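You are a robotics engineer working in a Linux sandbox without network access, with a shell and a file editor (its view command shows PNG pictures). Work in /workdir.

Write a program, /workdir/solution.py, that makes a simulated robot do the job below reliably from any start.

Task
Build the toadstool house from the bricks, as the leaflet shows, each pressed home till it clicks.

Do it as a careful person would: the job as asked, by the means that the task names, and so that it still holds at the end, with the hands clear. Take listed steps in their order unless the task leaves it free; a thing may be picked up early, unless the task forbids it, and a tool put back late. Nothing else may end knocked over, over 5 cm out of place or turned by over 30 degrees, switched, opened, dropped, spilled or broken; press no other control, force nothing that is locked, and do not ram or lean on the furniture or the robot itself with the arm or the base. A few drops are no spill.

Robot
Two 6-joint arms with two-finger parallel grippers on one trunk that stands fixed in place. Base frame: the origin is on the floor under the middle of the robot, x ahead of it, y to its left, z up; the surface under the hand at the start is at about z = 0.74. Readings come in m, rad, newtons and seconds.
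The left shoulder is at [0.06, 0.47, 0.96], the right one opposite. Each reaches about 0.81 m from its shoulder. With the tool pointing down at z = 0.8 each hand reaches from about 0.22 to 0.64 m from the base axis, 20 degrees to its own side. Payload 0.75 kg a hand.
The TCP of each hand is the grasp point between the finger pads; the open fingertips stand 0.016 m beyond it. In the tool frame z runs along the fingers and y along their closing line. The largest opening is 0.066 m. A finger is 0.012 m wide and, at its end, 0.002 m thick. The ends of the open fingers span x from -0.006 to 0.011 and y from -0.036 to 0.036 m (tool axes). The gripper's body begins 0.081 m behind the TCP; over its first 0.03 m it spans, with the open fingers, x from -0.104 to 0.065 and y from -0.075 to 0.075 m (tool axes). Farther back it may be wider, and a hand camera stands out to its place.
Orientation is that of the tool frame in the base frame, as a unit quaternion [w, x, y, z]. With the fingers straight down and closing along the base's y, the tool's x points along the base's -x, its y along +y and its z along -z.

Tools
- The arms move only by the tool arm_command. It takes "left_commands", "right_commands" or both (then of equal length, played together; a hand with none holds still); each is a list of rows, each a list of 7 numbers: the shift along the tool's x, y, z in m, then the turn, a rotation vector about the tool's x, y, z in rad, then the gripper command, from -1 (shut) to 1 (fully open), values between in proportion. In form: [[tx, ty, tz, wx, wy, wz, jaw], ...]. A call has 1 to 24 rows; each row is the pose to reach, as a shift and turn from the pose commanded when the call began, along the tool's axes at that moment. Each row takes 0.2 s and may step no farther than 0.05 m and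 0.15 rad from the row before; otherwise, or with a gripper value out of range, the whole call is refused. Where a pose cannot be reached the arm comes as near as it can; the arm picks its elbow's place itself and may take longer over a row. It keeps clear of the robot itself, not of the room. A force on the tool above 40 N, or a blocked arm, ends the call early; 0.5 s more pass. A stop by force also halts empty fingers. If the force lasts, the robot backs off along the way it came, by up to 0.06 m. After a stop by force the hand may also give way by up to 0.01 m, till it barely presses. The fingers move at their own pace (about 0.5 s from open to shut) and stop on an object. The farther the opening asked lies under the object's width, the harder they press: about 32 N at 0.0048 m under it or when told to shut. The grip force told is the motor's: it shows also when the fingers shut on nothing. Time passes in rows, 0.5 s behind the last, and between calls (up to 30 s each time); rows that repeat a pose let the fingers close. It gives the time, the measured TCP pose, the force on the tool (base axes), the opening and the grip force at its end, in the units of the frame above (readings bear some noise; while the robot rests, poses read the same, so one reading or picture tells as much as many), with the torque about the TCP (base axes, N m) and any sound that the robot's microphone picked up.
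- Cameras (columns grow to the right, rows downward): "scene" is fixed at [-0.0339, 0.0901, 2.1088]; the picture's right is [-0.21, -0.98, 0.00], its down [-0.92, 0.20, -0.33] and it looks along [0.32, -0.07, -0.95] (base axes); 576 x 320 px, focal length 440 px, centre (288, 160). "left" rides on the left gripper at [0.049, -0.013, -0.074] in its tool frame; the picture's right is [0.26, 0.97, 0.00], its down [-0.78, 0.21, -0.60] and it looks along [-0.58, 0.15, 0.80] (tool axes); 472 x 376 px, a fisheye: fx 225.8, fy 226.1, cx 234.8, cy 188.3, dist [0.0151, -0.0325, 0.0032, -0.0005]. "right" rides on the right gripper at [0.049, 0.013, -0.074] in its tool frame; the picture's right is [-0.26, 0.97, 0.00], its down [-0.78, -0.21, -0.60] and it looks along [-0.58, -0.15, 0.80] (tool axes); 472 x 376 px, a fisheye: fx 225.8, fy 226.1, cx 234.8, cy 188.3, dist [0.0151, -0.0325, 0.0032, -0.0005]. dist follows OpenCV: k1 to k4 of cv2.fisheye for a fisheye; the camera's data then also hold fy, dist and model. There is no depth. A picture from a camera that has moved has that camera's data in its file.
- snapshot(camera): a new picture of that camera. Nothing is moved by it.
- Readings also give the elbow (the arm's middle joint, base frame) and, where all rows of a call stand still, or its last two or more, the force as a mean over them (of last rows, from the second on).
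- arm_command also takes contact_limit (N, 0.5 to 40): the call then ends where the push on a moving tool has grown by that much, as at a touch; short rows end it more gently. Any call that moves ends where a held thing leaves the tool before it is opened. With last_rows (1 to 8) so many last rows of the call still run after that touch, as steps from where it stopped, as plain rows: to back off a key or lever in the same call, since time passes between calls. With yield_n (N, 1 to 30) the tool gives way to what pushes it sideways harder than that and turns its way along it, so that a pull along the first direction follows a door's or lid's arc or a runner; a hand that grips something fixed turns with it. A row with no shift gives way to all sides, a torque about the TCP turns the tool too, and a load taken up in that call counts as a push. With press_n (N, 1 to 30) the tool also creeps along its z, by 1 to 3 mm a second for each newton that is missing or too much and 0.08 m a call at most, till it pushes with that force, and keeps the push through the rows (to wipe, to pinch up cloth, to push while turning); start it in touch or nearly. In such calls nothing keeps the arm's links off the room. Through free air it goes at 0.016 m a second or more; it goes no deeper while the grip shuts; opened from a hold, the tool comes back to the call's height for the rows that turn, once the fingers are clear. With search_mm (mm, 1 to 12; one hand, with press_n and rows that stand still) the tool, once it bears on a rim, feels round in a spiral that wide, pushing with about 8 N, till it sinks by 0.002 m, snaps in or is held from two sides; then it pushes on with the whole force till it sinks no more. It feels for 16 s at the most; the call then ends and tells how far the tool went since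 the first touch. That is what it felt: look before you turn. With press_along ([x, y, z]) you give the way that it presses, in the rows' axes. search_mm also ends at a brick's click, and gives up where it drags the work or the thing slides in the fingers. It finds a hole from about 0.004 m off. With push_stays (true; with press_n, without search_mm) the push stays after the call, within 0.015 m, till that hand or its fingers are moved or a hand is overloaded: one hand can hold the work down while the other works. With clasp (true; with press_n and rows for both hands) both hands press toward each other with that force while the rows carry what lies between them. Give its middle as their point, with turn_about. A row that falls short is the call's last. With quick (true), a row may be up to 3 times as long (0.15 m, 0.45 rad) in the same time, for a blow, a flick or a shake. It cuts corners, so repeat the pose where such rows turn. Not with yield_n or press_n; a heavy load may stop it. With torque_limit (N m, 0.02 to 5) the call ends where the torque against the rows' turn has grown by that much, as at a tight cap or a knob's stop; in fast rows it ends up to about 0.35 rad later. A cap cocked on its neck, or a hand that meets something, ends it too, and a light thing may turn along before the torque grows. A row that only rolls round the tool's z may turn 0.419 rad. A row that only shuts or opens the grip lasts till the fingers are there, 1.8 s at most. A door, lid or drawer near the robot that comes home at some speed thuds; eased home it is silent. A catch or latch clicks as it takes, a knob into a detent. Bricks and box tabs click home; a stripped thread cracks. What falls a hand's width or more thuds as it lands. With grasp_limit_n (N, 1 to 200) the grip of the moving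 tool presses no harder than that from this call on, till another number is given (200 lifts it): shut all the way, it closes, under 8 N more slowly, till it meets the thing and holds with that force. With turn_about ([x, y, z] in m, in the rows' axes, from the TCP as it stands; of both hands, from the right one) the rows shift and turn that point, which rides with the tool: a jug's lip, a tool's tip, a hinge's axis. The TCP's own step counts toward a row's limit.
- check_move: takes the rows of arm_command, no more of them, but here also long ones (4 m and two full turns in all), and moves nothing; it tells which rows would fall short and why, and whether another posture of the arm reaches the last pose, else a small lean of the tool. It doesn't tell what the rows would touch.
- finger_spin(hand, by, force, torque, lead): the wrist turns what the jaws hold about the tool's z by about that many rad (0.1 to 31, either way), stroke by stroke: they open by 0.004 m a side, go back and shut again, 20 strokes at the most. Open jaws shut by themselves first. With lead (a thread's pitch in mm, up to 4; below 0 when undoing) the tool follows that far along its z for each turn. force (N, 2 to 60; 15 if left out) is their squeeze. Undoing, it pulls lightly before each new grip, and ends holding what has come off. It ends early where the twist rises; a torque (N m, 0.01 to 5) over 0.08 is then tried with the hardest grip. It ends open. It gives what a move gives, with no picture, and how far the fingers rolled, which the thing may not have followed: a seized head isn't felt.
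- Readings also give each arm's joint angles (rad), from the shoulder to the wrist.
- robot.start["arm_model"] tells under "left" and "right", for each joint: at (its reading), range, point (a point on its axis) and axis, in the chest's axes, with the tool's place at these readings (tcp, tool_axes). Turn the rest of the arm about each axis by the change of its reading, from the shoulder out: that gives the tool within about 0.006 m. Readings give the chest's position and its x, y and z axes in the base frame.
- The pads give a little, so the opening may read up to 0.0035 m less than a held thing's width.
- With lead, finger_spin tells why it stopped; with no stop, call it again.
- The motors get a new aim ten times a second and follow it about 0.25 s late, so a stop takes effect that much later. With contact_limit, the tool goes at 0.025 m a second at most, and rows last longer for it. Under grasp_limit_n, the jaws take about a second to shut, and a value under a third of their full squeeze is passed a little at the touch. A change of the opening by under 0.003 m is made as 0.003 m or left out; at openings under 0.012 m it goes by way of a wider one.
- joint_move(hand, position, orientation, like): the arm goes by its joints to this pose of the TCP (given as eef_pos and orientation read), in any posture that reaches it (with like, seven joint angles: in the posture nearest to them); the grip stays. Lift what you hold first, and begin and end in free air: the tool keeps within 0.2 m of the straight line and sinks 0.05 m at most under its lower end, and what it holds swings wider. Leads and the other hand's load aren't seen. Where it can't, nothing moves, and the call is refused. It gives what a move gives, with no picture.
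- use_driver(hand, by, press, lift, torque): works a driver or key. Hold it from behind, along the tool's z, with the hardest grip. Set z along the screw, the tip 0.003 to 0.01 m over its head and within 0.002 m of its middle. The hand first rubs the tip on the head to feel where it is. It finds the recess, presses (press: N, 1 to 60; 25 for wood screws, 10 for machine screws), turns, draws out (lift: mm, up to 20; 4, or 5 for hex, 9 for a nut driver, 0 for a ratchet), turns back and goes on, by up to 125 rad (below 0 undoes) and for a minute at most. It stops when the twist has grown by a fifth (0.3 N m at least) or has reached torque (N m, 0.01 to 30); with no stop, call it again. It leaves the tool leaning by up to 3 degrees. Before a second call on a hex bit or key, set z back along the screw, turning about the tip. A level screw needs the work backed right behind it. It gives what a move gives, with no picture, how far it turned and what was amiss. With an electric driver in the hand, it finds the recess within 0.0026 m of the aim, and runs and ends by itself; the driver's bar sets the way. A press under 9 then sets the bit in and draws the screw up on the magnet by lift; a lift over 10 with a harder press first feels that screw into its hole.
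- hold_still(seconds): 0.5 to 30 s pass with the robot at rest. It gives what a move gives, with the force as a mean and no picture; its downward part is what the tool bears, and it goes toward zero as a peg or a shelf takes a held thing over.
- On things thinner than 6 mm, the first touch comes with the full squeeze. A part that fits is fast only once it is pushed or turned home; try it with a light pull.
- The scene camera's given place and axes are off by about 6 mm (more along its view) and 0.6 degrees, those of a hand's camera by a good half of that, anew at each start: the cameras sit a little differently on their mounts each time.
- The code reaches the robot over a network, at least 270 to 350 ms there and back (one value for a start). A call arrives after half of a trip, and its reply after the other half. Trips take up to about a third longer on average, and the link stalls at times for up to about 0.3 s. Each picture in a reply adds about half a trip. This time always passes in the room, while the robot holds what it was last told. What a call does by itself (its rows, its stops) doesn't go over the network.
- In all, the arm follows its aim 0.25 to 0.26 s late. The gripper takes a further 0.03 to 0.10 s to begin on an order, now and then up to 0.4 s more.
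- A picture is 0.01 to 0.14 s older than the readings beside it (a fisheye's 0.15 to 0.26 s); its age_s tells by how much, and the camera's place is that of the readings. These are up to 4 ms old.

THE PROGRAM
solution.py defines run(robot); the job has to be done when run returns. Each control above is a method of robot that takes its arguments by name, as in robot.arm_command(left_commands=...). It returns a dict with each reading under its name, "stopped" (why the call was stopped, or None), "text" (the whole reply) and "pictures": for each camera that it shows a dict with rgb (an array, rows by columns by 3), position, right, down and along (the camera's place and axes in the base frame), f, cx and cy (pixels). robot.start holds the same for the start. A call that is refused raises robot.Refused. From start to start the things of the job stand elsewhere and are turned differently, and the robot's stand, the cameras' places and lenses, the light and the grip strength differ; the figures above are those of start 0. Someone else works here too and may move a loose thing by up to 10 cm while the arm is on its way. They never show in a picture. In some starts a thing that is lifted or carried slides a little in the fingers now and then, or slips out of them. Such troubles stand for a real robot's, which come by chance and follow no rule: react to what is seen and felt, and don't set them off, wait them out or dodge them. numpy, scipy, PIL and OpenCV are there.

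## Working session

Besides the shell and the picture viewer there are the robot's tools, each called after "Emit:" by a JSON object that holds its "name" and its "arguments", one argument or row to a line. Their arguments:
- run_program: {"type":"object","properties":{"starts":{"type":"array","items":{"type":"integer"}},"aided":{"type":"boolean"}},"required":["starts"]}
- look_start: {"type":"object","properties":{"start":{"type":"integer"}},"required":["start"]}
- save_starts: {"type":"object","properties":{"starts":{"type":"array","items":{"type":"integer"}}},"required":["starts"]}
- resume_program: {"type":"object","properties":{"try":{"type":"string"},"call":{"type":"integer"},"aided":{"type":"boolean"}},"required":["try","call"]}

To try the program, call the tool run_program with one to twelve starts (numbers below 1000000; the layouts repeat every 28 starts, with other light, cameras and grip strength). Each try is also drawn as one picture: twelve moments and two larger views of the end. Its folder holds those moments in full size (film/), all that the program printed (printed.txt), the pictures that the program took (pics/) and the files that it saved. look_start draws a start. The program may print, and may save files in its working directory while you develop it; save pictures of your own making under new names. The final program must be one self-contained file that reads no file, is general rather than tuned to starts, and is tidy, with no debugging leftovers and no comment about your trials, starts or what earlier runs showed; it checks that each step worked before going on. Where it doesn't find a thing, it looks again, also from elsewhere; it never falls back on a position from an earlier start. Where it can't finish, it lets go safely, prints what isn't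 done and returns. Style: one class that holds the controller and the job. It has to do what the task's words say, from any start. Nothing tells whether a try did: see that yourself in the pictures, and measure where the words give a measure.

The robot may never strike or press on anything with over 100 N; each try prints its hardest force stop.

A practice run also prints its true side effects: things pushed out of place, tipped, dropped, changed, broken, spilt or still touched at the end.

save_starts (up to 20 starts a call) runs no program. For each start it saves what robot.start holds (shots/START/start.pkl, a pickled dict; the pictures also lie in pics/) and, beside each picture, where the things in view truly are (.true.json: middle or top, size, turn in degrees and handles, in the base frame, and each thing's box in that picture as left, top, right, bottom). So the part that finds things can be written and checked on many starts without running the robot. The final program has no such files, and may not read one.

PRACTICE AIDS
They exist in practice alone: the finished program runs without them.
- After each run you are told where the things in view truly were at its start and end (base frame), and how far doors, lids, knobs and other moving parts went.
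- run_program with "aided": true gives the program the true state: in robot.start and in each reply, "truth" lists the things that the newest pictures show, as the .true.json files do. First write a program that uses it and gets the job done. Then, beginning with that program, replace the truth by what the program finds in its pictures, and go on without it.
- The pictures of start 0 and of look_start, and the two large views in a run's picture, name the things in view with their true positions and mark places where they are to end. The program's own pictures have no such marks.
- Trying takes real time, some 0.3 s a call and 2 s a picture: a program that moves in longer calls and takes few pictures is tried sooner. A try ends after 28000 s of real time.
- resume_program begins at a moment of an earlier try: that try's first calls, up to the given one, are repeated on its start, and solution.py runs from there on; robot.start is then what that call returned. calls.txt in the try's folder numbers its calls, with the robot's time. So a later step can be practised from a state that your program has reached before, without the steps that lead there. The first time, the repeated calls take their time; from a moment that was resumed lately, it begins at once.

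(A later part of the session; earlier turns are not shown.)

```bash
cd /workdir; cat src/d_arm* src/e_room* src/f_find*
```

```text
# ---------------------------------------------------------------- the arms

SIDE = {"left": 1, "right": -1}
SHOULDER = {hand: np.array([0.06, 0.47 * side, 0.96]) for hand, side in SIDE.items()}
PARKED = {hand: pose(DOWN, (0.3, 0.47 * side, 1.0)) for hand, side in SIDE.items()}
UPPER_ARM, FOREARM, HAND = np.array([0.0595, 0, 0.3]), 0.3, 0.1997
JOINT_LOW = np.array([-3.05, -1.815, 0.035, -3.05, -1.83, -3.05])
JOINT_HIGH = np.array([3.05, 1.2217, 3.1, 3.05, 2.199, 3.05])


def chain(hand, q):
    """The tool's frame at the joint angles (waist, shoulder, elbow, roll, wrist, spin), and its Jacobian."""
    waist = rot_z(q[0])
    elbow = SHOULDER[hand] + waist @ rot_y(q[1]) @ UPPER_ARM
    forearm = waist @ rot_y(q[1] + q[2])
    wrist = elbow + FOREARM * forearm[:, 2]
    rolled = forearm @ rot_z(q[3])
    tool = rolled @ rot_y(q[4]) @ rot_z(q[5])
    tip = wrist + HAND * tool[:, 2]
    axes = np.array([UP, waist[:, 1], waist[:, 1], forearm[:, 2], rolled[:, 1], tool[:, 2]])
    levers = tip - np.array([SHOULDER[hand], SHOULDER[hand], elbow, wrist, wrist, wrist])
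    return pose(tool, tip), np.c_[np.cross(axes, levers), axes].T


def joints_for(hand, tool):
    """The joint angles, elbow up, for this frame of the tool; out of reach, the arm is stretched toward it."""
    wrist = tool[:3, 3] - HAND * tool[:3, 2] - SHOULDER[hand]
    upper, crank = norm(UPPER_ARM), np.arctan2(UPPER_ARM[0], UPPER_ARM[2])
    cosine = (wrist @ wrist - upper ** 2 - FOREARM ** 2) / (2 * upper * FOREARM)
    bend, waist = np.arccos(np.clip(cosine, -1, 0.99)), np.arctan2(wrist[1], wrist[0])
    rise = np.arctan2(norm(wrist[:2]), wrist[2]) - np.arctan2(FOREARM * np.sin(bend), upper + FOREARM * np.cos(bend))
    rest = (rot_z(waist) @ rot_y(rise + bend)).T @ tool[:3, :3]
    return np.array([waist, rise - crank, bend + crank, np.arctan2(rest[1, 2], rest[0, 2]),
                     np.arccos(np.clip(rest[2, 2], -1, 1)), np.arctan2(rest[2, 1], -rest[2, 0])])


def joint_margin(hand, tool):
    """How far, in rad, the joints stay from their ends, from a stretched elbow and from a straight wrist."""
    q = joints_for(hand, tool)
    return min((q - JOINT_LOW).min(), (JOINT_HIGH - q).min(), q[2] - 0.4, q[4] - 0.15, 1.9 - abs(q[3]))


def reading_pose(reading, hand):
    rotation = Rotation.from_quat(np.roll(reading[hand + "_orientation"], -1)).as_matrix()
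    return pose(rotation, reading[hand + "_eef_pos"])


# The open fingers' tips in the tool's frame: the outline that the hand's camera sees of each.
FINGERTIP = np.array([[10.9, 43.6, 1], [9.05, 33, 16], [-1.25, 33, 16], [-6.6, 34.4, 1]]) / 1000


def camera_mount(picture, tool):
    """The camera's frame in the tool's, corrected by where the open fingertips show in its picture."""
    view, edges = make_view(picture), []
    for side in (-1, 1):
        corners = (FINGERTIP * (1, side, 1))[::-side]
        edges += [np.r_[a + (b - a) * t, (b - a) / norm(b - a), STUD]
                  for a, b in zip(corners, corners[1:]) for t in np.linspace(0.15, 0.85, 8)]
    edges = np.array(edges)
    moves = grid(span(0.009, 0.001), span(0.009, 0.001), span(0.008, 0.002))
    normals = across(view, tool, edges)[2]
    pixels = project(view, apply(tool, edges[:, :3] + moves[:, None]))
    brightness = view.image.max(2)
    contrast = (lookup(brightness, pixels + 2 * normals) - lookup(brightness, pixels - 2 * normals)).clip(-30, 50)
    start = tool @ shift(*moves[contrast.mean(1).argmax()])
    seen = fit_edges(view, lambda _: edges, start, [0.006] * 3 + [1e-5] * 3, (3, 2.5, 2, 2)).pose
    return inverse(seen) @ view.pose


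# The joints' stiffness in N m/rad, and how far a joint's aim leads it when it moves back or forth, in rad.
STIFFNESS = np.array([43, 265, 227, 10, 37, 10])


def leads(hand, q):
    reach = norm(chain(hand, q)[0][:2, 3] - SHOULDER[hand][:2])
    return np.array([[-2.6, -8 - 66 * reach, -12, -0.5, -6.5, -3.6], [2.3, 5 - 20 * reach, 3.5, 1.0, 1.8, 2.2]]) / 1000


# How far an arm may truly be from its readings: joint offsets, sag with reach, the tool's seat, and a local rest.
ARM_DOUBT = np.array([0.02] + [0.03] * 7 + [0.002] * 3 + [0.007] * 3 + [0.0007] * 3 + [0.003] * 3)
LOCAL = slice(14, 20)


def true_tool(hand, q, errors):
    reach = norm(chain(hand, q)[0][:2, 3] - SHOULDER[hand][:2]) - 0.5
    tool = chain(hand, q + errors[:6] + reach * np.r_[0, errors[6:8], 0, 0, 0])[0]
    return nudged(tool @ nudged(np.eye(4), errors[8:14]), errors[LOCAL])


def grasp_frame(x, y, tips, heading, lean):
    """The tool over a point, fingers leaning toward the heading, with their lowest corner at the height tips."""
    tool = pose(rot_z(heading) @ rot_y(-lean) @ DOWN)
    pad, corner = apply(tool, [(0.002, 0, 0.011), (0.009, 0, 0.016)])
    return shift(x - pad[0], y - pad[1], tips - corner[2]) @ tool


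# ---------------------------------------------------------------- the room

CELL = 0.002
CELLS = grid(np.arange(-0.8, 0.8, CELL), np.arange(0, 1.1, CELL))[:, ::-1].reshape(800, 550, 2)
SHEET, SHEET_LEAN = np.array([0.425, 0.30]), np.radians(30)

# The gripper's body, its camera and what lies behind them, as points in the tool's frame.
BODY = np.vstack([grid(np.linspace(-0.104, 0.065, 9), np.linspace(-0.075, 0.075, 8), [-0.078]),
                  grid([0.04, 0.055, 0.07], span(0.03, 0.015), [-0.069]), grid([0.085], span(0.03, 0.015), [-0.09]),
                  grid(np.linspace(-0.13, 0.08, 8), span(0.06, 0.03), [-0.14]), grid(*[span(0.05, 0.025)] * 2, [-0.2])])


def cell_of(points):
    return (points[..., :2] - CELLS[0, 0]) / CELL


def hand_points(opening):
    across_, out, side, back = grid(np.linspace(0, 1, 4), [0, 0.5, 1], [-1, 1], np.linspace(0, 0.31, 10) ** 2).T
    x = (1 - across_) * (-0.002 - 0.36 * back) + across_ * (0.009 + 0.13 * back)
    y = side * (opening / 2 + out * np.minimum(0.003 + 0.6 * back, 0.042))
    return np.vstack([np.c_[x, y, 0.016 - back], BODY])


def clearance(heights, hand, tool, points):
    """How high the points that ride with the tool, and the forearm, stay above the map of heights."""
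    wrist = tool[:3, 3] - HAND * tool[:3, 2]
    forearm = wrist + np.outer(np.linspace(0, 0.4, 10), (SHOULDER[hand] - wrist) * (1, 1, 0)) - 0.05 * UP
    points = np.vstack([apply(tool, points), forearm])
    return (points[:, 2] - lookup(heights, cell_of(points))).min()


def height_map(ground, solids, margin):
    """The heights of the ground and the solids on it, each grown sideways by the margin."""
    heights = ground.copy()
    for kind, frame in sorted(solids, key=lambda solid: apply(solid[1], SHAPES[solid[0]].corners)[:, 2].max()):
        corners = apply(frame, SHAPES[kind].corners)
        cv2.fillConvexPoly(heights, cv2.convexHull(cell_of(corners).round().astype(np.int32)), corners[:, 2].max())
    size = 2 * round(margin / CELL) + 1
    return cv2.dilate(np.maximum(heights, ground), cv2.getStructuringElement(cv2.MORPH_ELLIPSE, (size, size)))


def on_sheet(flat):
    """Points of the leaflet, given from its middle, in the frame of its lower edge."""
    up = flat[:, 1] + SHEET[1] / 2
    return np.c_[up * np.sin(SHEET_LEAN), flat[:, 0], up * np.cos(SHEET_LEAN)]


def ground_with(leaflet):
    behind, aside = np.moveaxis((CELLS - leaflet[:2, 3]) @ leaflet[:2, :2], 2, 0) + [[[0.008]], [[0]]]
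    under = (behind > 0) & (behind < 0.35) & (np.abs(aside) < SHEET[0] / 2 + 0.012)
    return (TABLE + under * np.minimum(0.01 + behind / np.tan(SHEET_LEAN), 0.275)).astype(np.float32)


def find_leaflet(view):
    """The frame of the leaflet's lower edge: a sheet full of print, lighter than what lies round it."""
    grey = view.image.min(2)
    paper = cv2.morphologyEx(grey, cv2.MORPH_CLOSE, np.ones((27, 27), np.uint8))
    ink = cv2.GaussianBlur(((grey < 0.65 * paper) & view.clear).astype(np.float32), (0, 0), 4).clip(0, 0.2) - 0.06
    light = cv2.GaussianBlur(np.log(view.image[..., 2] + 20), (0, 0), 1)
    flat = grid(span(0.25, 0.025), span(0.175, 0.025))
    beyond = (np.abs(flat) - SHEET / 2).max(1)
    points, signs = on_sheet(flat), 1.0 * (beyond < -0.014) - (beyond > 0.004)
    border = grid(np.linspace(-1, 1, 20), [-1, 1])
    rims = [on_sheet(np.vstack([border, border[:, ::-1]]) * (SHEET / 2 + out)) for out in (-0.006, 0.006)]
    best = on_table((0.7, 0.05), 0)
    for reach, step, swing, weight in ((0.36, 0.02, 0.8, 0), (0.05, 0.005, 0.24, 1.5), (0.008, 0.002, 0.03, 1.5)):
        moves, found = grid(span(reach, step), span(reach, step), [0]), []
        for frame in (best @ pose(rot_z(yaw)) for yaw in span(swing, swing / 8)):
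            face, inner, outer = (project(view, apply(frame, p) + moves[:, None]) for p in (points, *rims))
            edge = (lookup(light, inner) - lookup(light, outer)).clip(-0.15, 0.15)
            score = lookup(ink * view.clear, face) @ signs
            score += weight * (edge * lookup(view.clear, inner) * lookup(view.clear, outer)).sum(1)
            found.append((score.max(), shift(*moves[score.argmax()]) @ frame))
        score, best = max(found, key=lambda entry: entry[0])
    return best if score > 15 else None


# ---------------------------------------------------------------- finding bricks

NEAR = 0.30


def outline(view, points, grow=0):
    """The part of the picture that a convex body with these corners covers."""
    a, b = np.triu_indices(len(points), 1)
    points = np.vstack([points[a] + t * (points[b] - points[a]) for t in np.linspace(0, 1, 5)])
    mask = np.zeros(view.clear.shape, np.uint8)
    points = points[apply(inverse(view.pose), points)[:, 2] > 0.01]
    if len(points):
        hull = cv2.convexHull(project(view, points).round().astype(np.int32))
        cv2.fillConvexPoly(mask, hull, 1)
        cv2.polylines(mask, [hull], True, 1, 2 * grow + 1)
    return mask > 0


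def patches(view, covered, reach):
    """Colour, place and area of each brick-sized patch within reach of the camera."""
    floor = np.dstack([CELLS[::2, ::2], np.full(CELLS[::2, ::2].shape[:2], TABLE + 0.012)])
    pixels = project(view, floor)
    ahead = apply(inverse(view.pose), floor)
    free = lookup(view.clear & ~covered, pixels) & (ahead[..., 2] > 0.3 * norm(ahead, axis=2))
    free &= (norm(ahead, axis=2) < reach + 0.06) & (np.abs(floor[..., :2] - (0.5, 0)) < (0.33, 0.68)).all(2)
    coloured = cv2.dilate(view.colours[..., :-1].max(2), np.ones((5, 5))) > 0.3
    usual = cv2.medianBlur((128 + 300 * view.pale).clip(0, 255).astype(np.uint8), 91) / 300 - 128 / 300
    white = (cv2.GaussianBlur(view.pale, (0, 0), 1) > usual.clip(-0.08, 0.04) + 0.06) & ~coloured
    found = []
    for index, colour in enumerate(COLOURS):
        mask = (lookup(white if colour == "white" else view.colours[..., index] > 0.5, pixels) & free).astype(np.uint8)
        for operation in (cv2.MORPH_CLOSE, cv2.MORPH_OPEN):
            mask = cv2.morphologyEx(mask, operation, np.ones((3, 3), np.uint8))
        _, _, stats, middles = cv2.connectedComponentsWithStats(mask)
        for cells, middle in zip(stats[1:, 4], middles[1:]):
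            place, area = np.r_[CELLS[0, 0] + 2 * CELL * middle, TABLE], cells * (2 * CELL) ** 2
            if 0.0005 < area < (0.02 if colour == "green" else 0.009) and norm(place - view.pose[:3, 3]) < reach:
                found.append(Record(colour=colour, place=place, area=area))
    return found


def share_shown(view, parts, frame):
    """How much of the parts' outline lies in the clear part of the picture."""
    return lookup(view.clear, project(view, apply(frame, SHAPES[parts[0].kind].ring))).mean()


def dark_holes(view, shape, frame):
    """The count of the studs whose holes show dark, less that of the studs that show none."""
    angles = np.arange(8) * np.pi / 4
    tops, rim = shape.studs + STUD_H * UP, 0.0043 * np.c_[np.cos(angles), np.sin(angles), 0 * angles]
    holes, rims, grey = project(view, apply(frame, tops)), project(view, apply(frame, tops[:, None] + rim)), view.image.sum(2)
    contrast = 1 - lookup(grey, holes) / (np.median(lookup(grey, rims), 1) + 1)
    return (np.clip(contrast / 0.06, 0, 2) - 1) @ lookup(view.clear, holes)


def identify(view, parts, place, others):
    """The best fit of the parts, turned any way, near this place, with the evidence that it is they."""
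    shape = SHAPES[parts[0].kind]
    yaws = np.arange(0, (shape.period if len(parts) == 1 else 2 * np.pi) - 0.01, np.pi / (12 if shape.half[0] < 0.04 else 20))
    guesses = search(view, parts, on_table(place, 0), 0.007 + 0.35 * shape.half[0], yaws, others)
    fit = locate(view, parts, guesses, [0.01, 0.01, 0.003, 0.03, 0.03, 0.2], others)
    fit.parts = parts
    fit.evidence = fit.count * (fit.match - 0.4) + 100 * fit.colour + 10 * dark_holes(view, shape, fit.pose)
    return fit


def convincing(parts, fit):
    needed = 0.2 if any(p.colour == "white" for p in parts) else max(1.15 - fit.match, 0.45)
    return fit.count > 40 and fit.match > 0.38 and fit.colour > needed
```

```bash
cd /workdir; cat src/g_plan*; cat src/k_control*
```

```text
# ---------------------------------------------------------------- the leaflet's steps

# The round bricks go in beside the finished house: the hand leans away from it, turned and tilted by so much.
ROUND_WAYS = [(0.7, 0.47), (0.35, 0.47), (0.0, 0.5), (-0.25, 0.61)]


def make_step(colour, kind, column, level, row=3.5):
    """A brick with its middle at this column and row of the base plate; slopes fall away from the house's middle."""
    place = ((column - 3.5) * PITCH, (row - 2.5) * PITCH, PLATE_H + level * BRICK_H)
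    step, ways = part(kind, colour, pose(rot_z(np.pi * (column < 3.5)), place)), [(0, 0), (np.pi, 0)]
    if kind == "round":
        ways = [(np.sign(place[0]) * (np.pi / 2 + inward), lean) for inward, lean in ROUND_WAYS]
    step.grasps = [grasp_frame(0, 0, finger_height(kind), heading, lean) for heading, lean in ways]
    return step


def finger_height(kind):
    return 0.001 if kind == "flat" else 0.0075


STEPS = [make_step(*entry) for entry in (
    ("white", "2x2", 1.5, 0), ("white", "2x2", 5.5, 0), ("yellow", "2x2", 1.5, 1), ("yellow", "2x2", 5.5, 1),
    ("white", "arch", 3.5, 2), ("red", "2x4", 1.5, 3), ("red", "2x4", 5.5, 3),
    ("white", "2x2", 2.5, 4), ("red", "2x2", 4.5, 4), ("red", "slope", 0.5, 4), ("red", "slope", 6.5, 4),
    ("red", "2x2", 3.5, 5), ("red", "slope", 1.5, 5), ("white", "slope", 5.5, 5), ("red", "flat", 3.5, 6),
    ("orange", "round", 0.5, 0, 0.5), ("blue", "round", 6.5, 0, 0.5))]
BASE = part("base", "green")


def alike(a, b):
    return (a.kind, a.colour) == (b.kind, b.colour)


def heading_to(hand, point):
    return np.arctan2(point[1] - SHOULDER[hand][1], point[0] - SHOULDER[hand][0])


def reach_to(hand, points):
    return norm(np.asarray(points)[..., :2] - SHOULDER[hand][:2], axis=-1)


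def twins(kind, frame):
    """All frames in which the brick looks the same."""
    return [frame @ pose(rot_z(yaw)) for yaw in np.arange(0, 6.2, SHAPES[kind].period)]


def between(a, b, count):
    return [nudged(a, t * gap(b, a)) for t in np.linspace(0, 1, count)]


def opening_for(hand, tool, heights):
    """The widest opening at which the hand can come to this pose round a brick, or 0."""
    if joint_margin(hand, tool) > 0:
        for opening in (0.048, 0.042, 0.038):
            points = hand_points(opening)
            if min(clearance(heights, hand, tool @ shift(z=-back), points) for back in (0, 0.02)) > 0:
                return opening
    return 0


def ways_to_take(hand, kind, frame, heights):
    """The grasps, in the brick's frame, by which the hand can take it by its sides, the upright ones first."""
    shape, far = SHAPES[kind], reach_to(hand, frame[:3, 3])
    for lean in (0, 0.2, 0.38, 0.54, 0.68):
        for x in {0, (PITCH - shape.half[0]).round(3) * (lean > 0.5)}:
            for yaw in np.arange(0, 6.2, min(shape.period, np.pi)) if far + x < 0.61 + 0.2 * lean else ():
                grasp = pose(rot_z(yaw)) @ grasp_frame(x, 0, finger_height(kind), 0, lean)
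                if opening_for(hand, frame @ grasp, heights):
                    yield Record(lean=lean, frame=grasp)


def house_solids(site, steps):
    return [(step.kind, site @ step.pose) for step in steps]


def building_grasp(hand, site, step):
    """The step's grasp that leaves the joints room and leans least across the arm, and that room."""
    def room(grasp):
        tool = site @ step.pose @ grasp
        margin = min(joint_margin(hand, tool), joint_margin(hand, shift(z=0.03) @ tool), 0.2)
        return margin, -round(abs(rot_z(heading_to(hand, tool[:3, 3]))[:, 1] @ tool[:3, 2]), 3)

    grasp = max(step.grasps, key=room)
    return grasp, room(grasp)[0]


def can_build(hand, site, steps, ground, margin):
    """Whether the hand reaches the steps on a base plate at this site, with the leaflet out of the way."""
    return all(room > margin and clearance(ground, hand, site @ step.pose @ grasp, hand_points(0.048)) > 0.01
               for step in steps for grasp, room in [building_grasp(hand, site, step)])


class Builder:
    """The controller of both arms, what it knows of the table, and the job."""

    def __init__(self, robot):
        self.robot, self.reading = robot, robot.start
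        self.state, self.doubt = np.zeros(2 * len(ARM_DOUBT)), np.diag(np.tile(ARM_DOUBT, 2) ** 2)
        self.arms = {hand: Record(aim=None, opening=WIDE, seen_at=self.joints(hand), mount=None, load=None, anchored=False,
                                  slots=np.arange(len(ARM_DOUBT)) + index * len(ARM_DOUBT))
                     for index, hand in enumerate(SIDE)}
        self.things, self.leaflet = [], None
        self.house = self.new_thing([BASE], np.eye(4))
        self.ground = np.full(CELLS.shape[:2], TABLE, np.float32)
        self.hand, self.site, self.clicked = None, None, False
        self.spread = []

    # ------------------------------------------------------------ moving

    def command(self, control, **arguments):
        try:
            self.reading = control(**arguments)
        except self.robot.Refused as refusal:
            raise RuntimeError(f"a move was refused: {refusal}") from refusal
        self.clicked |= "click" in str(self.reading.get("heard"))

    def joints(self, hand):
        side = -SIDE[hand]
        q = np.delete(self.reading[hand + "_joint angles"], 2) * (side, 1, 1, side, 1, side)
        tool, rates = chain(hand, q)
        weights = np.array([5, 5, 5, 0.5, 0.5, 0.5])
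        rates, rest = rates * weights[:, None], gap(reading_pose(self.reading, hand), tool) * weights
        return q + np.linalg.solve(rates.T @ rates + np.eye(6), rates.T @ rest)

    def tool(self, hand):
        return true_tool(hand, self.joints(hand), self.state[self.arms[hand].slots])

    def as_read(self, hand, target):
        """What the tool's pose reads when it truly is at the target."""
        errors, plain = self.state[self.arms[hand].slots], target
        for _ in range(3):
            q = joints_for(hand, plain)
            plain = nudged(target, gap(chain(hand, q)[0], true_tool(hand, q, errors)))
        return plain

    def anchor(self, hand):
        """Gives the arm an aim that is known exactly, where it stands in free air."""
        q, side = self.joints(hand), -SIDE[hand]
        q += leads(hand, q).mean(0)
        tool = chain(hand, q)[0]
        self.command(self.robot.joint_move, hand=hand, position=tool[:3, 3].tolist(),
                     orientation=np.roll(Rotation.from_matrix(tool[:3, :3]).as_quat(), 1).tolist(),
                     like=np.insert(q * (side, 1, 1, side, 1, side), 2, 0).tolist())
        self.arms[hand].aim, self.arms[hand].anchored = q, True

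    def send(self, hand, aims, opening=None):
        """Plays joint aims as rows."""
        arm = self.arms[hand]
        arm.opening = arm.opening if opening is None else opening
        aims, frames = list(aims), [chain(hand, arm.aim)[0]]
        while aims:
            frames, rows = frames[-1:], []
            while aims and len(rows) < 24:
                frame = chain(hand, aims[0])[0]
                step = gap(frame, frames[-1])
                if norm(step[:3]) > 0.049 or norm(step[3:]) > 0.148:
                    aims.insert(0, (aims[0] + arm.aim) / 2)
                    continue
                arm.aim, row = aims.pop(0), inverse(frames[0]) @ frame
                frames.append(frame)
                rows.append([*row[:3, 3].tolist(), *turn_of(row).tolist(), 2 * float(arm.opening) / WIDE - 1])
            self.command(self.robot.arm_command, **{hand + "_commands": rows})
            if self.reading["stopped"]:
                arm.aim, arm.anchored = self.joints(hand), False
                raise RuntimeError(f"the {hand} arm was stopped: {self.reading['stopped']}")

    def path(self, hand, targets):
        """Joint angles that take the tool from where it is through the targets on straight lines."""
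        path = [self.joints(hand)]
        for target in targets:
            goal = self.as_read(hand, target)
            start, change = path[-1], joints_for(hand, goal) - path[-1]
            begin = chain(hand, start)[0][:3, 3]
            for t in np.linspace(0, 1, 6 + int(norm(goal[:3, 3] - begin) / 0.025 + abs(change[5]) / 0.25))[1:]:
                q = start + t * change
                for _ in range(3 * (t < 1)):
                    tool, rates = chain(hand, q)
                    rates, error = rates[:3, :3], begin + t * (goal[:3, 3] - begin) - tool[:3, 3]
                    q[:3] += np.linalg.solve(rates.T @ rates + 0.001 * np.eye(3), rates.T @ error)
                path.append(q)
        return path

    def move(self, hand, *targets, pace=0.035, opening=None, push=0.0):
        """Takes the tool through the targets, each joint's aim leading it by its friction."""
        path = self.path(hand, targets)
        frames = [chain(hand, q)[0] for q in path]
        steps = np.array([gap(b, a) for a, b in zip(frames, frames[1:])])
        rows = np.r_[0, np.cumsum(np.maximum(norm(steps[:, :3], axis=1) / pace, norm(steps[:, 3:], axis=1) / 0.12))]
        times = rows[-1] - np.r_[0, 0.1, 0.4, np.arange(1, rows[-1])]
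        times = times[np.r_[True, times[1:] > 0]][::-1]
        last, aims = path[0], []
        back, forth = leads(hand, last)
        way = np.clip((self.arms[hand].aim - last - back) / (forth - back), 0.2, 0.8)
        for q in np.transpose([np.interp(times, rows, joint) for joint in np.transpose(path)]):
            moving = np.abs(q - last) > 0.001
            way, last = np.where(moving, q > last, way), np.where(moving, q, last)
            back, forth = leads(hand, q)
            aims.append(q + back + way * (forth - back) + self.strain(hand, q, push))
        self.send(hand, aims, opening)

    def travel(self, hand, target, opening=None):
        """Moves to the target high enough above all that is known, after the other arm has made room."""
        if target is not PARKED[hand]:
            self.park("left" if hand == "right" else "right")
        arm, start = self.arms[hand], self.tool(hand)
        heights, points = self.heights(0.012), self.riders(hand, max(arm.opening, opening or 0))
        for level in np.arange(min(start[2, 3], target[2, 3]), TABLE + 0.35, 0.015):
            ends = [shift(z=max(level - end[2, 3], 0)) @ end for end in (start, target)]
            path = self.path(hand, ends)[len(self.path(hand, ends[:1])) - 1:]
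            errors = self.state[arm.slots]
            if min(clearance(heights, hand, true_tool(hand, q, errors), points) for q in path) > 0.009:
                break
        if level > start[2, 3] + 0.002:
            self.move(hand, ends[0], pace=0.025)
        self.move(hand, ends[1], target, opening=opening)

    @staticmethod
    def strain(hand, q, push):
        """How far the aims must lead the joints for the tool to push straight down with this force."""
        return -push * chain(hand, q)[1][2] / STIFFNESS

    def rest(self, hand, opening=None):
        """Takes all push off the tool and leaves the joints where they are; then sets the fingers."""
        q, aim = self.joints(hand), self.arms[hand].aim
        easy = q + leads(hand, q).mean(0)
        if np.abs(self.strain(hand, q, 1) @ (aim - easy)) > 0.02 * np.abs(self.strain(hand, q, 1)).sum():
            self.send(hand, [(aim + easy) / 2, easy])
        if opening is not None:
            self.send(hand, [easy], opening)

    def settle(self, hand, held, goal, tolerance=0.00035):
        """Trims the wrist till the frame held, lowered by the shoulder alone, would land on the goal."""
        extra = np.zeros(3)
        for _ in range(8):
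            q = self.joints(hand)
            frame, rates = self.tool(hand) @ held, chain(hand, q)[1]
            rates[:3] += np.cross(rates[3:].T, frame[:3, 3] - self.tool(hand)[:3, 3]).T
            error = gap(goal, frame)
            lower = error[2] / rates[2, 1]
            error -= rates[:, 1] * lower
            rates -= np.outer(rates[:, 1], rates[2] / rates[2, 1])
            trims = np.linalg.solve(rates[[0, 1, 5], 3:], error[[0, 1, 5]])
            sizes = np.abs(trims) * np.r_[norm(rates[:2, 3:5], axis=0), 0.035]
            dbg('settle', np.round(error * U, 2), sizes * 1e3, (self.arms[hand].aim - q) * 1e3)
            if sizes.max() < tolerance:
                break
            back, forth = leads(hand, q)
            aim = q + (back + forth) / 2
            aim[1] = q[1] + forth[1] - 0.005
            if _ > 0:
                stuck = np.abs(q - before)[3:] < 0.001
                extra = np.where(stuck & (sizes > tolerance), extra + 0.002 * np.sign(trims), 0)
            aim[3:] = np.where(sizes > tolerance, q[3:] + trims + extra + np.where(trims > 0, forth[3:], back[3:]), aim[3:])
            before = q
            self.send(hand, [aim])
        return sizes.max() < 2 * tolerance

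    def lower(self, hand, drop, push):
        """Lowers the tool by the shoulder alone, so that the other joints stay trimmed, and on to a light push."""
        q = self.joints(hand)
        back, forth = leads(hand, q)
        start = q + (back + forth) / 2
        start[1] = q[1] + forth[1]
        end = start.copy()
        end[1] += self.strain(hand, q, push)[1] - drop / chain(hand, q)[1][2, 1]
        self.send(hand, np.linspace(start, end, 4)[1:])

    def press(self, hand, push):
        """Pushes straight down on what the tool already bears on."""
        q = self.joints(hand)
        back, forth = leads(hand, q)
        end = q + (back + forth) / 2 + self.strain(hand, q, push)
        end[1] += (forth - back)[1] / 2
        try:
            self.send(hand, np.linspace(self.arms[hand].aim, end, 4)[1:])
        except RuntimeError:
            return False
        return True

    # ------------------------------------------------------------ seeing

    def solids(self, *skipped):
        """The kind and frame of each part that stands on the table."""
        return [(p.kind, self.where(thing) @ p.pose) for thing in self.things
                if all(thing is not s for s in skipped) for p in thing.parts]

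    def heights(self, margin, *skipped):
        return height_map(self.ground, self.solids(*skipped), margin)

    def riders(self, hand, opening):
        """The points of the hand and its load in the tool's frame."""
        load = self.arms[hand].load
        held = [apply(load.held, SHAPES[load.parts[0].kind].edges[::3, :3])] if load else []
        return np.vstack([hand_points(2 * PITCH if load else opening)] + held)

    def look_at(self, point, distance=0.16, hand=None, swing=0.0):
        """A view of a point of the table from this far beyond the fingers, by the nearer hand unless one is named."""
        hand = hand or ("left" if point[1] > 0 else "right")
        heading = heading_to(hand, point)
        heights, points = self.heights(0.015), hand_points(WIDE)
        for back, lean in grid(distance + np.arange(0, 0.3, 0.04), np.arange(0, 0.9, 0.12)):
            tool = on_table(point, heading) @ pose(rot_y(-lean) @ rot_z(swing) @ DOWN) @ shift(z=-back)
            if joint_margin(hand, tool) > 0.1 and clearance(heights, hand, tool, points) > 0.02:
                self.travel(hand, tool, WIDE)
                break
        return self.look(hand)

    def picture(self, camera):
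        reply = self.robot.snapshot(camera=camera)
        self.clicked |= "click" in str(reply.get("heard"))
        return reply["pictures"][camera]

    def look(self, hand):
        """A view from the hand; the arm's local error is forgotten as far as it has moved since the last."""
        arm, q = self.arms[hand], self.joints(hand)
        kept = np.exp(-norm((q - arm.seen_at) * (1, 1, 1, 1, 1, 0.3)) / 0.5)
        local, arm.seen_at = arm.slots[LOCAL], q
        self.state[local] *= kept
        self.doubt[local] *= kept
        self.doubt[:, local] *= kept
        self.doubt[local, local] += (1.02 - kept ** 2) * ARM_DOUBT[LOCAL] ** 2
        view = make_view(self.picture(hand), self.tool(hand) @ arm.mount)
        view.hand, view.q = hand, q
        return view

    def new_thing(self, parts, frame):
        thing = Record(parts=parts, slots=len(self.state) + np.arange(3), held=None, sure=False, range=9.0)
        self.state, self.doubt = np.pad(self.state, (0, 3)), np.pad(self.doubt, (0, 3))
        self.put(thing, frame)
        return thing

    def put(self, thing, frame, doubt=0.02):
        self.state[thing.slots] = *frame[:2, 3], yaw_of(frame)
        self.loosen(thing, doubt)

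    def loosen(self, thing, doubt):
        self.doubt[thing.slots, thing.slots] += (doubt * np.array([1, 1, 20])) ** 2

    def where(self, thing):
        return on_table(self.state[thing.slots[:2]], self.state[thing.slots[2]])

    def sensitivity(self, view, thing, in_tool, state):
        """Where a frame that is seen from the tool lies, and how its gap to the thing changes with the state."""
        slots = self.arms[view.hand].slots
        seen, rates = true_tool(view.hand, view.q, state[slots]) @ in_tool, np.zeros((6, len(state)))
        rates[:, slots] = np.transpose([gap(seen, true_tool(view.hand, view.q, state[slots] + 1e-5 * d) @ in_tool) * 1e5
                                        for d in np.eye(len(slots))])
        rates[[0, 1, 5], thing.slots] = 1
        return seen, rates

    def weigh(self, view, thing, fit):
        """The arm's errors and the things' places as this fit would correct them, and how odd the fit is."""
        in_tool = self.arms[view.hand].mount @ inverse(view.pose) @ fit.pose
        noise = 4 * np.linalg.inv(fit.information + np.eye(6)) + np.diag([1e-8] * 3 + [1e-6] * 3)
        state = self.state
        for _ in range(2):
            seen, rates = self.sensitivity(view, thing, in_tool, state)
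            surprise = gap(seen, on_table(state[thing.slots[:2]], state[thing.slots[2]])) + rates @ (state - self.state)
            spread = rates @ self.doubt @ rates.T + noise
            gain = np.linalg.solve(spread, rates @ self.doubt).T
            state = self.state + gain @ surprise
        return Record(state=state, doubt=self.doubt - gain @ spread @ gain.T, surprise=surprise,
                      oddness=surprise @ np.linalg.solve(spread, surprise))

    def fuse(self, view, thing, fit):
        """Takes a fit into the map; one far from what was expected tells that the thing has been moved."""
        result, before = self.weigh(view, thing, fit), (self.state.copy(), self.doubt.copy())
        dbg('fuse', thing.parts[0].colour, thing.parts[0].kind, result.surprise * U, 'chi %.1f match %.2f col %.2f n %d' % (result.oddness, fit.match, fit.colour, fit.count))
        if result.oddness > 25:
            self.put(thing, fit.pose)
            result = self.weigh(view, thing, fit)
        if result.oddness > 50:
            self.state, self.doubt = before
            return False
        self.state, self.doubt = result.state, (result.doubt + result.doubt.T) / 2
        view.pose = true_tool(view.hand, view.q, self.state[self.arms[view.hand].slots]) @ self.arms[view.hand].mount
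        return True

    def around(self, view, thing):
        """The solids that may hide the thing from the view."""
        load, place = self.arms[view.hand].load, self.where(thing)[:3, 3]
        held = [(load.parts[0].kind, self.tool(view.hand) @ load.held)] if load else []
        return held + [solid for solid in self.solids(thing) if norm(solid[1][:2, 3] - place[:2]) < 0.08 + solid[1][2, 3] - TABLE]

    def track(self, view, thing):
        """Finds a known thing in the view about where it is expected."""
        guess, others = self.where(thing), self.around(view, thing)
        rates = self.sensitivity(view, thing, self.arms[view.hand].mount @ inverse(view.pose) @ guess, self.state)[1]
        sigma = np.sqrt(np.diag(rates @ self.doubt @ rates.T))
        guesses = search(view, thing.parts, guess, min(0.005 + 2.5 * norm(sigma[:2]), 0.035),
                         span(min(3 * sigma[5], 0.4), 0.1), others)
        fit = locate(view, thing.parts, [guess] + guesses, [0.01] * 3 + [0.06, 0.06, 0.1], others)
        if not convincing(thing.parts, fit): dbg('untracked', thing.parts[0].colour, thing.parts[0].kind, guess[:2, 3] * 1e3, 'match %.2f col %.2f n %d' % (fit.match, fit.colour, fit.count))
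        return convincing(thing.parts, fit) and self.fuse(view, thing, fit)

    def examine(self, view, thing, area=None):
        """Decides anew what the thing at this place is and how it is turned."""
        colour, place, others = thing.parts[0].colour, self.where(thing)[:3, 3], self.around(view, thing)
        kinds = sorted({step.kind for step in STEPS if step.colour == colour})
        kinds = [kind for kind in kinds if area is None or area > 2.4 * SHAPES[kind].half.prod() or len(kinds) == 1]
        choices = [thing.parts] if thing is self.house else [[part(kind, colour)] for kind in kinds]
        fits = [identify(view, parts, place, others) for parts in choices]
        before = self.where(thing)
        for fit in fits:
            if len(fit.parts) == 1:
                fit.pose = min(twins(fit.parts[0].kind, fit.pose), key=lambda frame: norm(gap(frame, before)))
            self.put(thing, fit.pose)
            fit.evidence -= self.weigh(view, thing, fit).oddness
        fits.sort(key=lambda fit: -fit.evidence)
        dbg('examine', colour, place[:2] * 1e3, [(f.parts[0].kind, round(f.evidence), round(f.match, 2), round(float(f.colour), 2)) for f in fits])
        if not fits or not convincing(fits[0].parts, fits[0]) or share_shown(view, fits[0].parts, fits[0].pose) < 0.6:
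            return False
        thing.parts, thing.range = fits[0].parts, norm(place - view.pose[:3, 3])
        thing.sure = share_shown(view, thing.parts, fits[0].pose) > 0.85 and all(
            fits[0].evidence > fit.evidence + 15 for fit in fits[1:])
        self.put(thing, fits[0].pose)
        return self.fuse(view, thing, fits[0])

    def forget(self, thing):
        self.things = [other for other in self.things if other is not thing]

    def unexplained(self, view, reach):
        """The patches of the view that are neither the leaflet nor a known thing."""
        covered = outline(view, apply(self.leaflet, on_sheet(grid([-1, 1], [-1, 1]) * (SHEET / 2 + 0.015))))
        for kind, frame in self.solids():
            covered |= outline(view, apply(frame, SHAPES[kind].corners), 2)
        return patches(view, covered, reach)

    def scan(self, view, target=None):
        """Brings the map up to date with all that the view shows from near by."""
        for thing in sorted(self.things, key=lambda t: norm(self.where(t)[:3, 3] - view.pose[:3, 3])):
            distance = norm(self.where(thing)[:3, 3] - view.pose[:3, 3])
            shown = share_shown(view, thing.parts, self.where(thing))
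            points = apply(self.where(thing), SHAPES[thing.parts[0].kind].studs)
            if thing is target or (distance < NEAR and shown > 0.8 and unhidden(view, points, self.around(view, thing)).all()):
                doubtful = thing is not self.house and (not thing.sure or (thing is target and distance < 0.75 * thing.range))
                if not (not doubtful and self.track(view, thing)) and not self.examine(view, thing):
                    dbg('forget', thing.parts[0].colour, thing.parts[0].kind)
                    self.forget(thing)
        tried = []
        while True:
            fresh = [p for p in self.unexplained(view, NEAR) if all(norm(p.place - place) > 0.015 for place in tried)
                     and not (p.colour == "green" and self.knows(self.house))]
            if not fresh:
                return
            patch = min(fresh, key=lambda p: (p.colour != "green", norm(p.place - view.pose[:3, 3])))
            thing = self.house if patch.colour == "green" else self.new_thing([part("2x2", patch.colour)], np.eye(4))
            tried.append(patch.place)
            self.put(thing, on_table(patch.place, 0))
            if self.examine(view, thing, patch.area):
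                self.things = [thing] + [other for other in self.things if other is self.house
                                         or norm(self.state[other.slots[:2]] - self.state[thing.slots[:2]]) > 0.028]

    def knows(self, thing):
        return any(thing is other for other in self.things)
```

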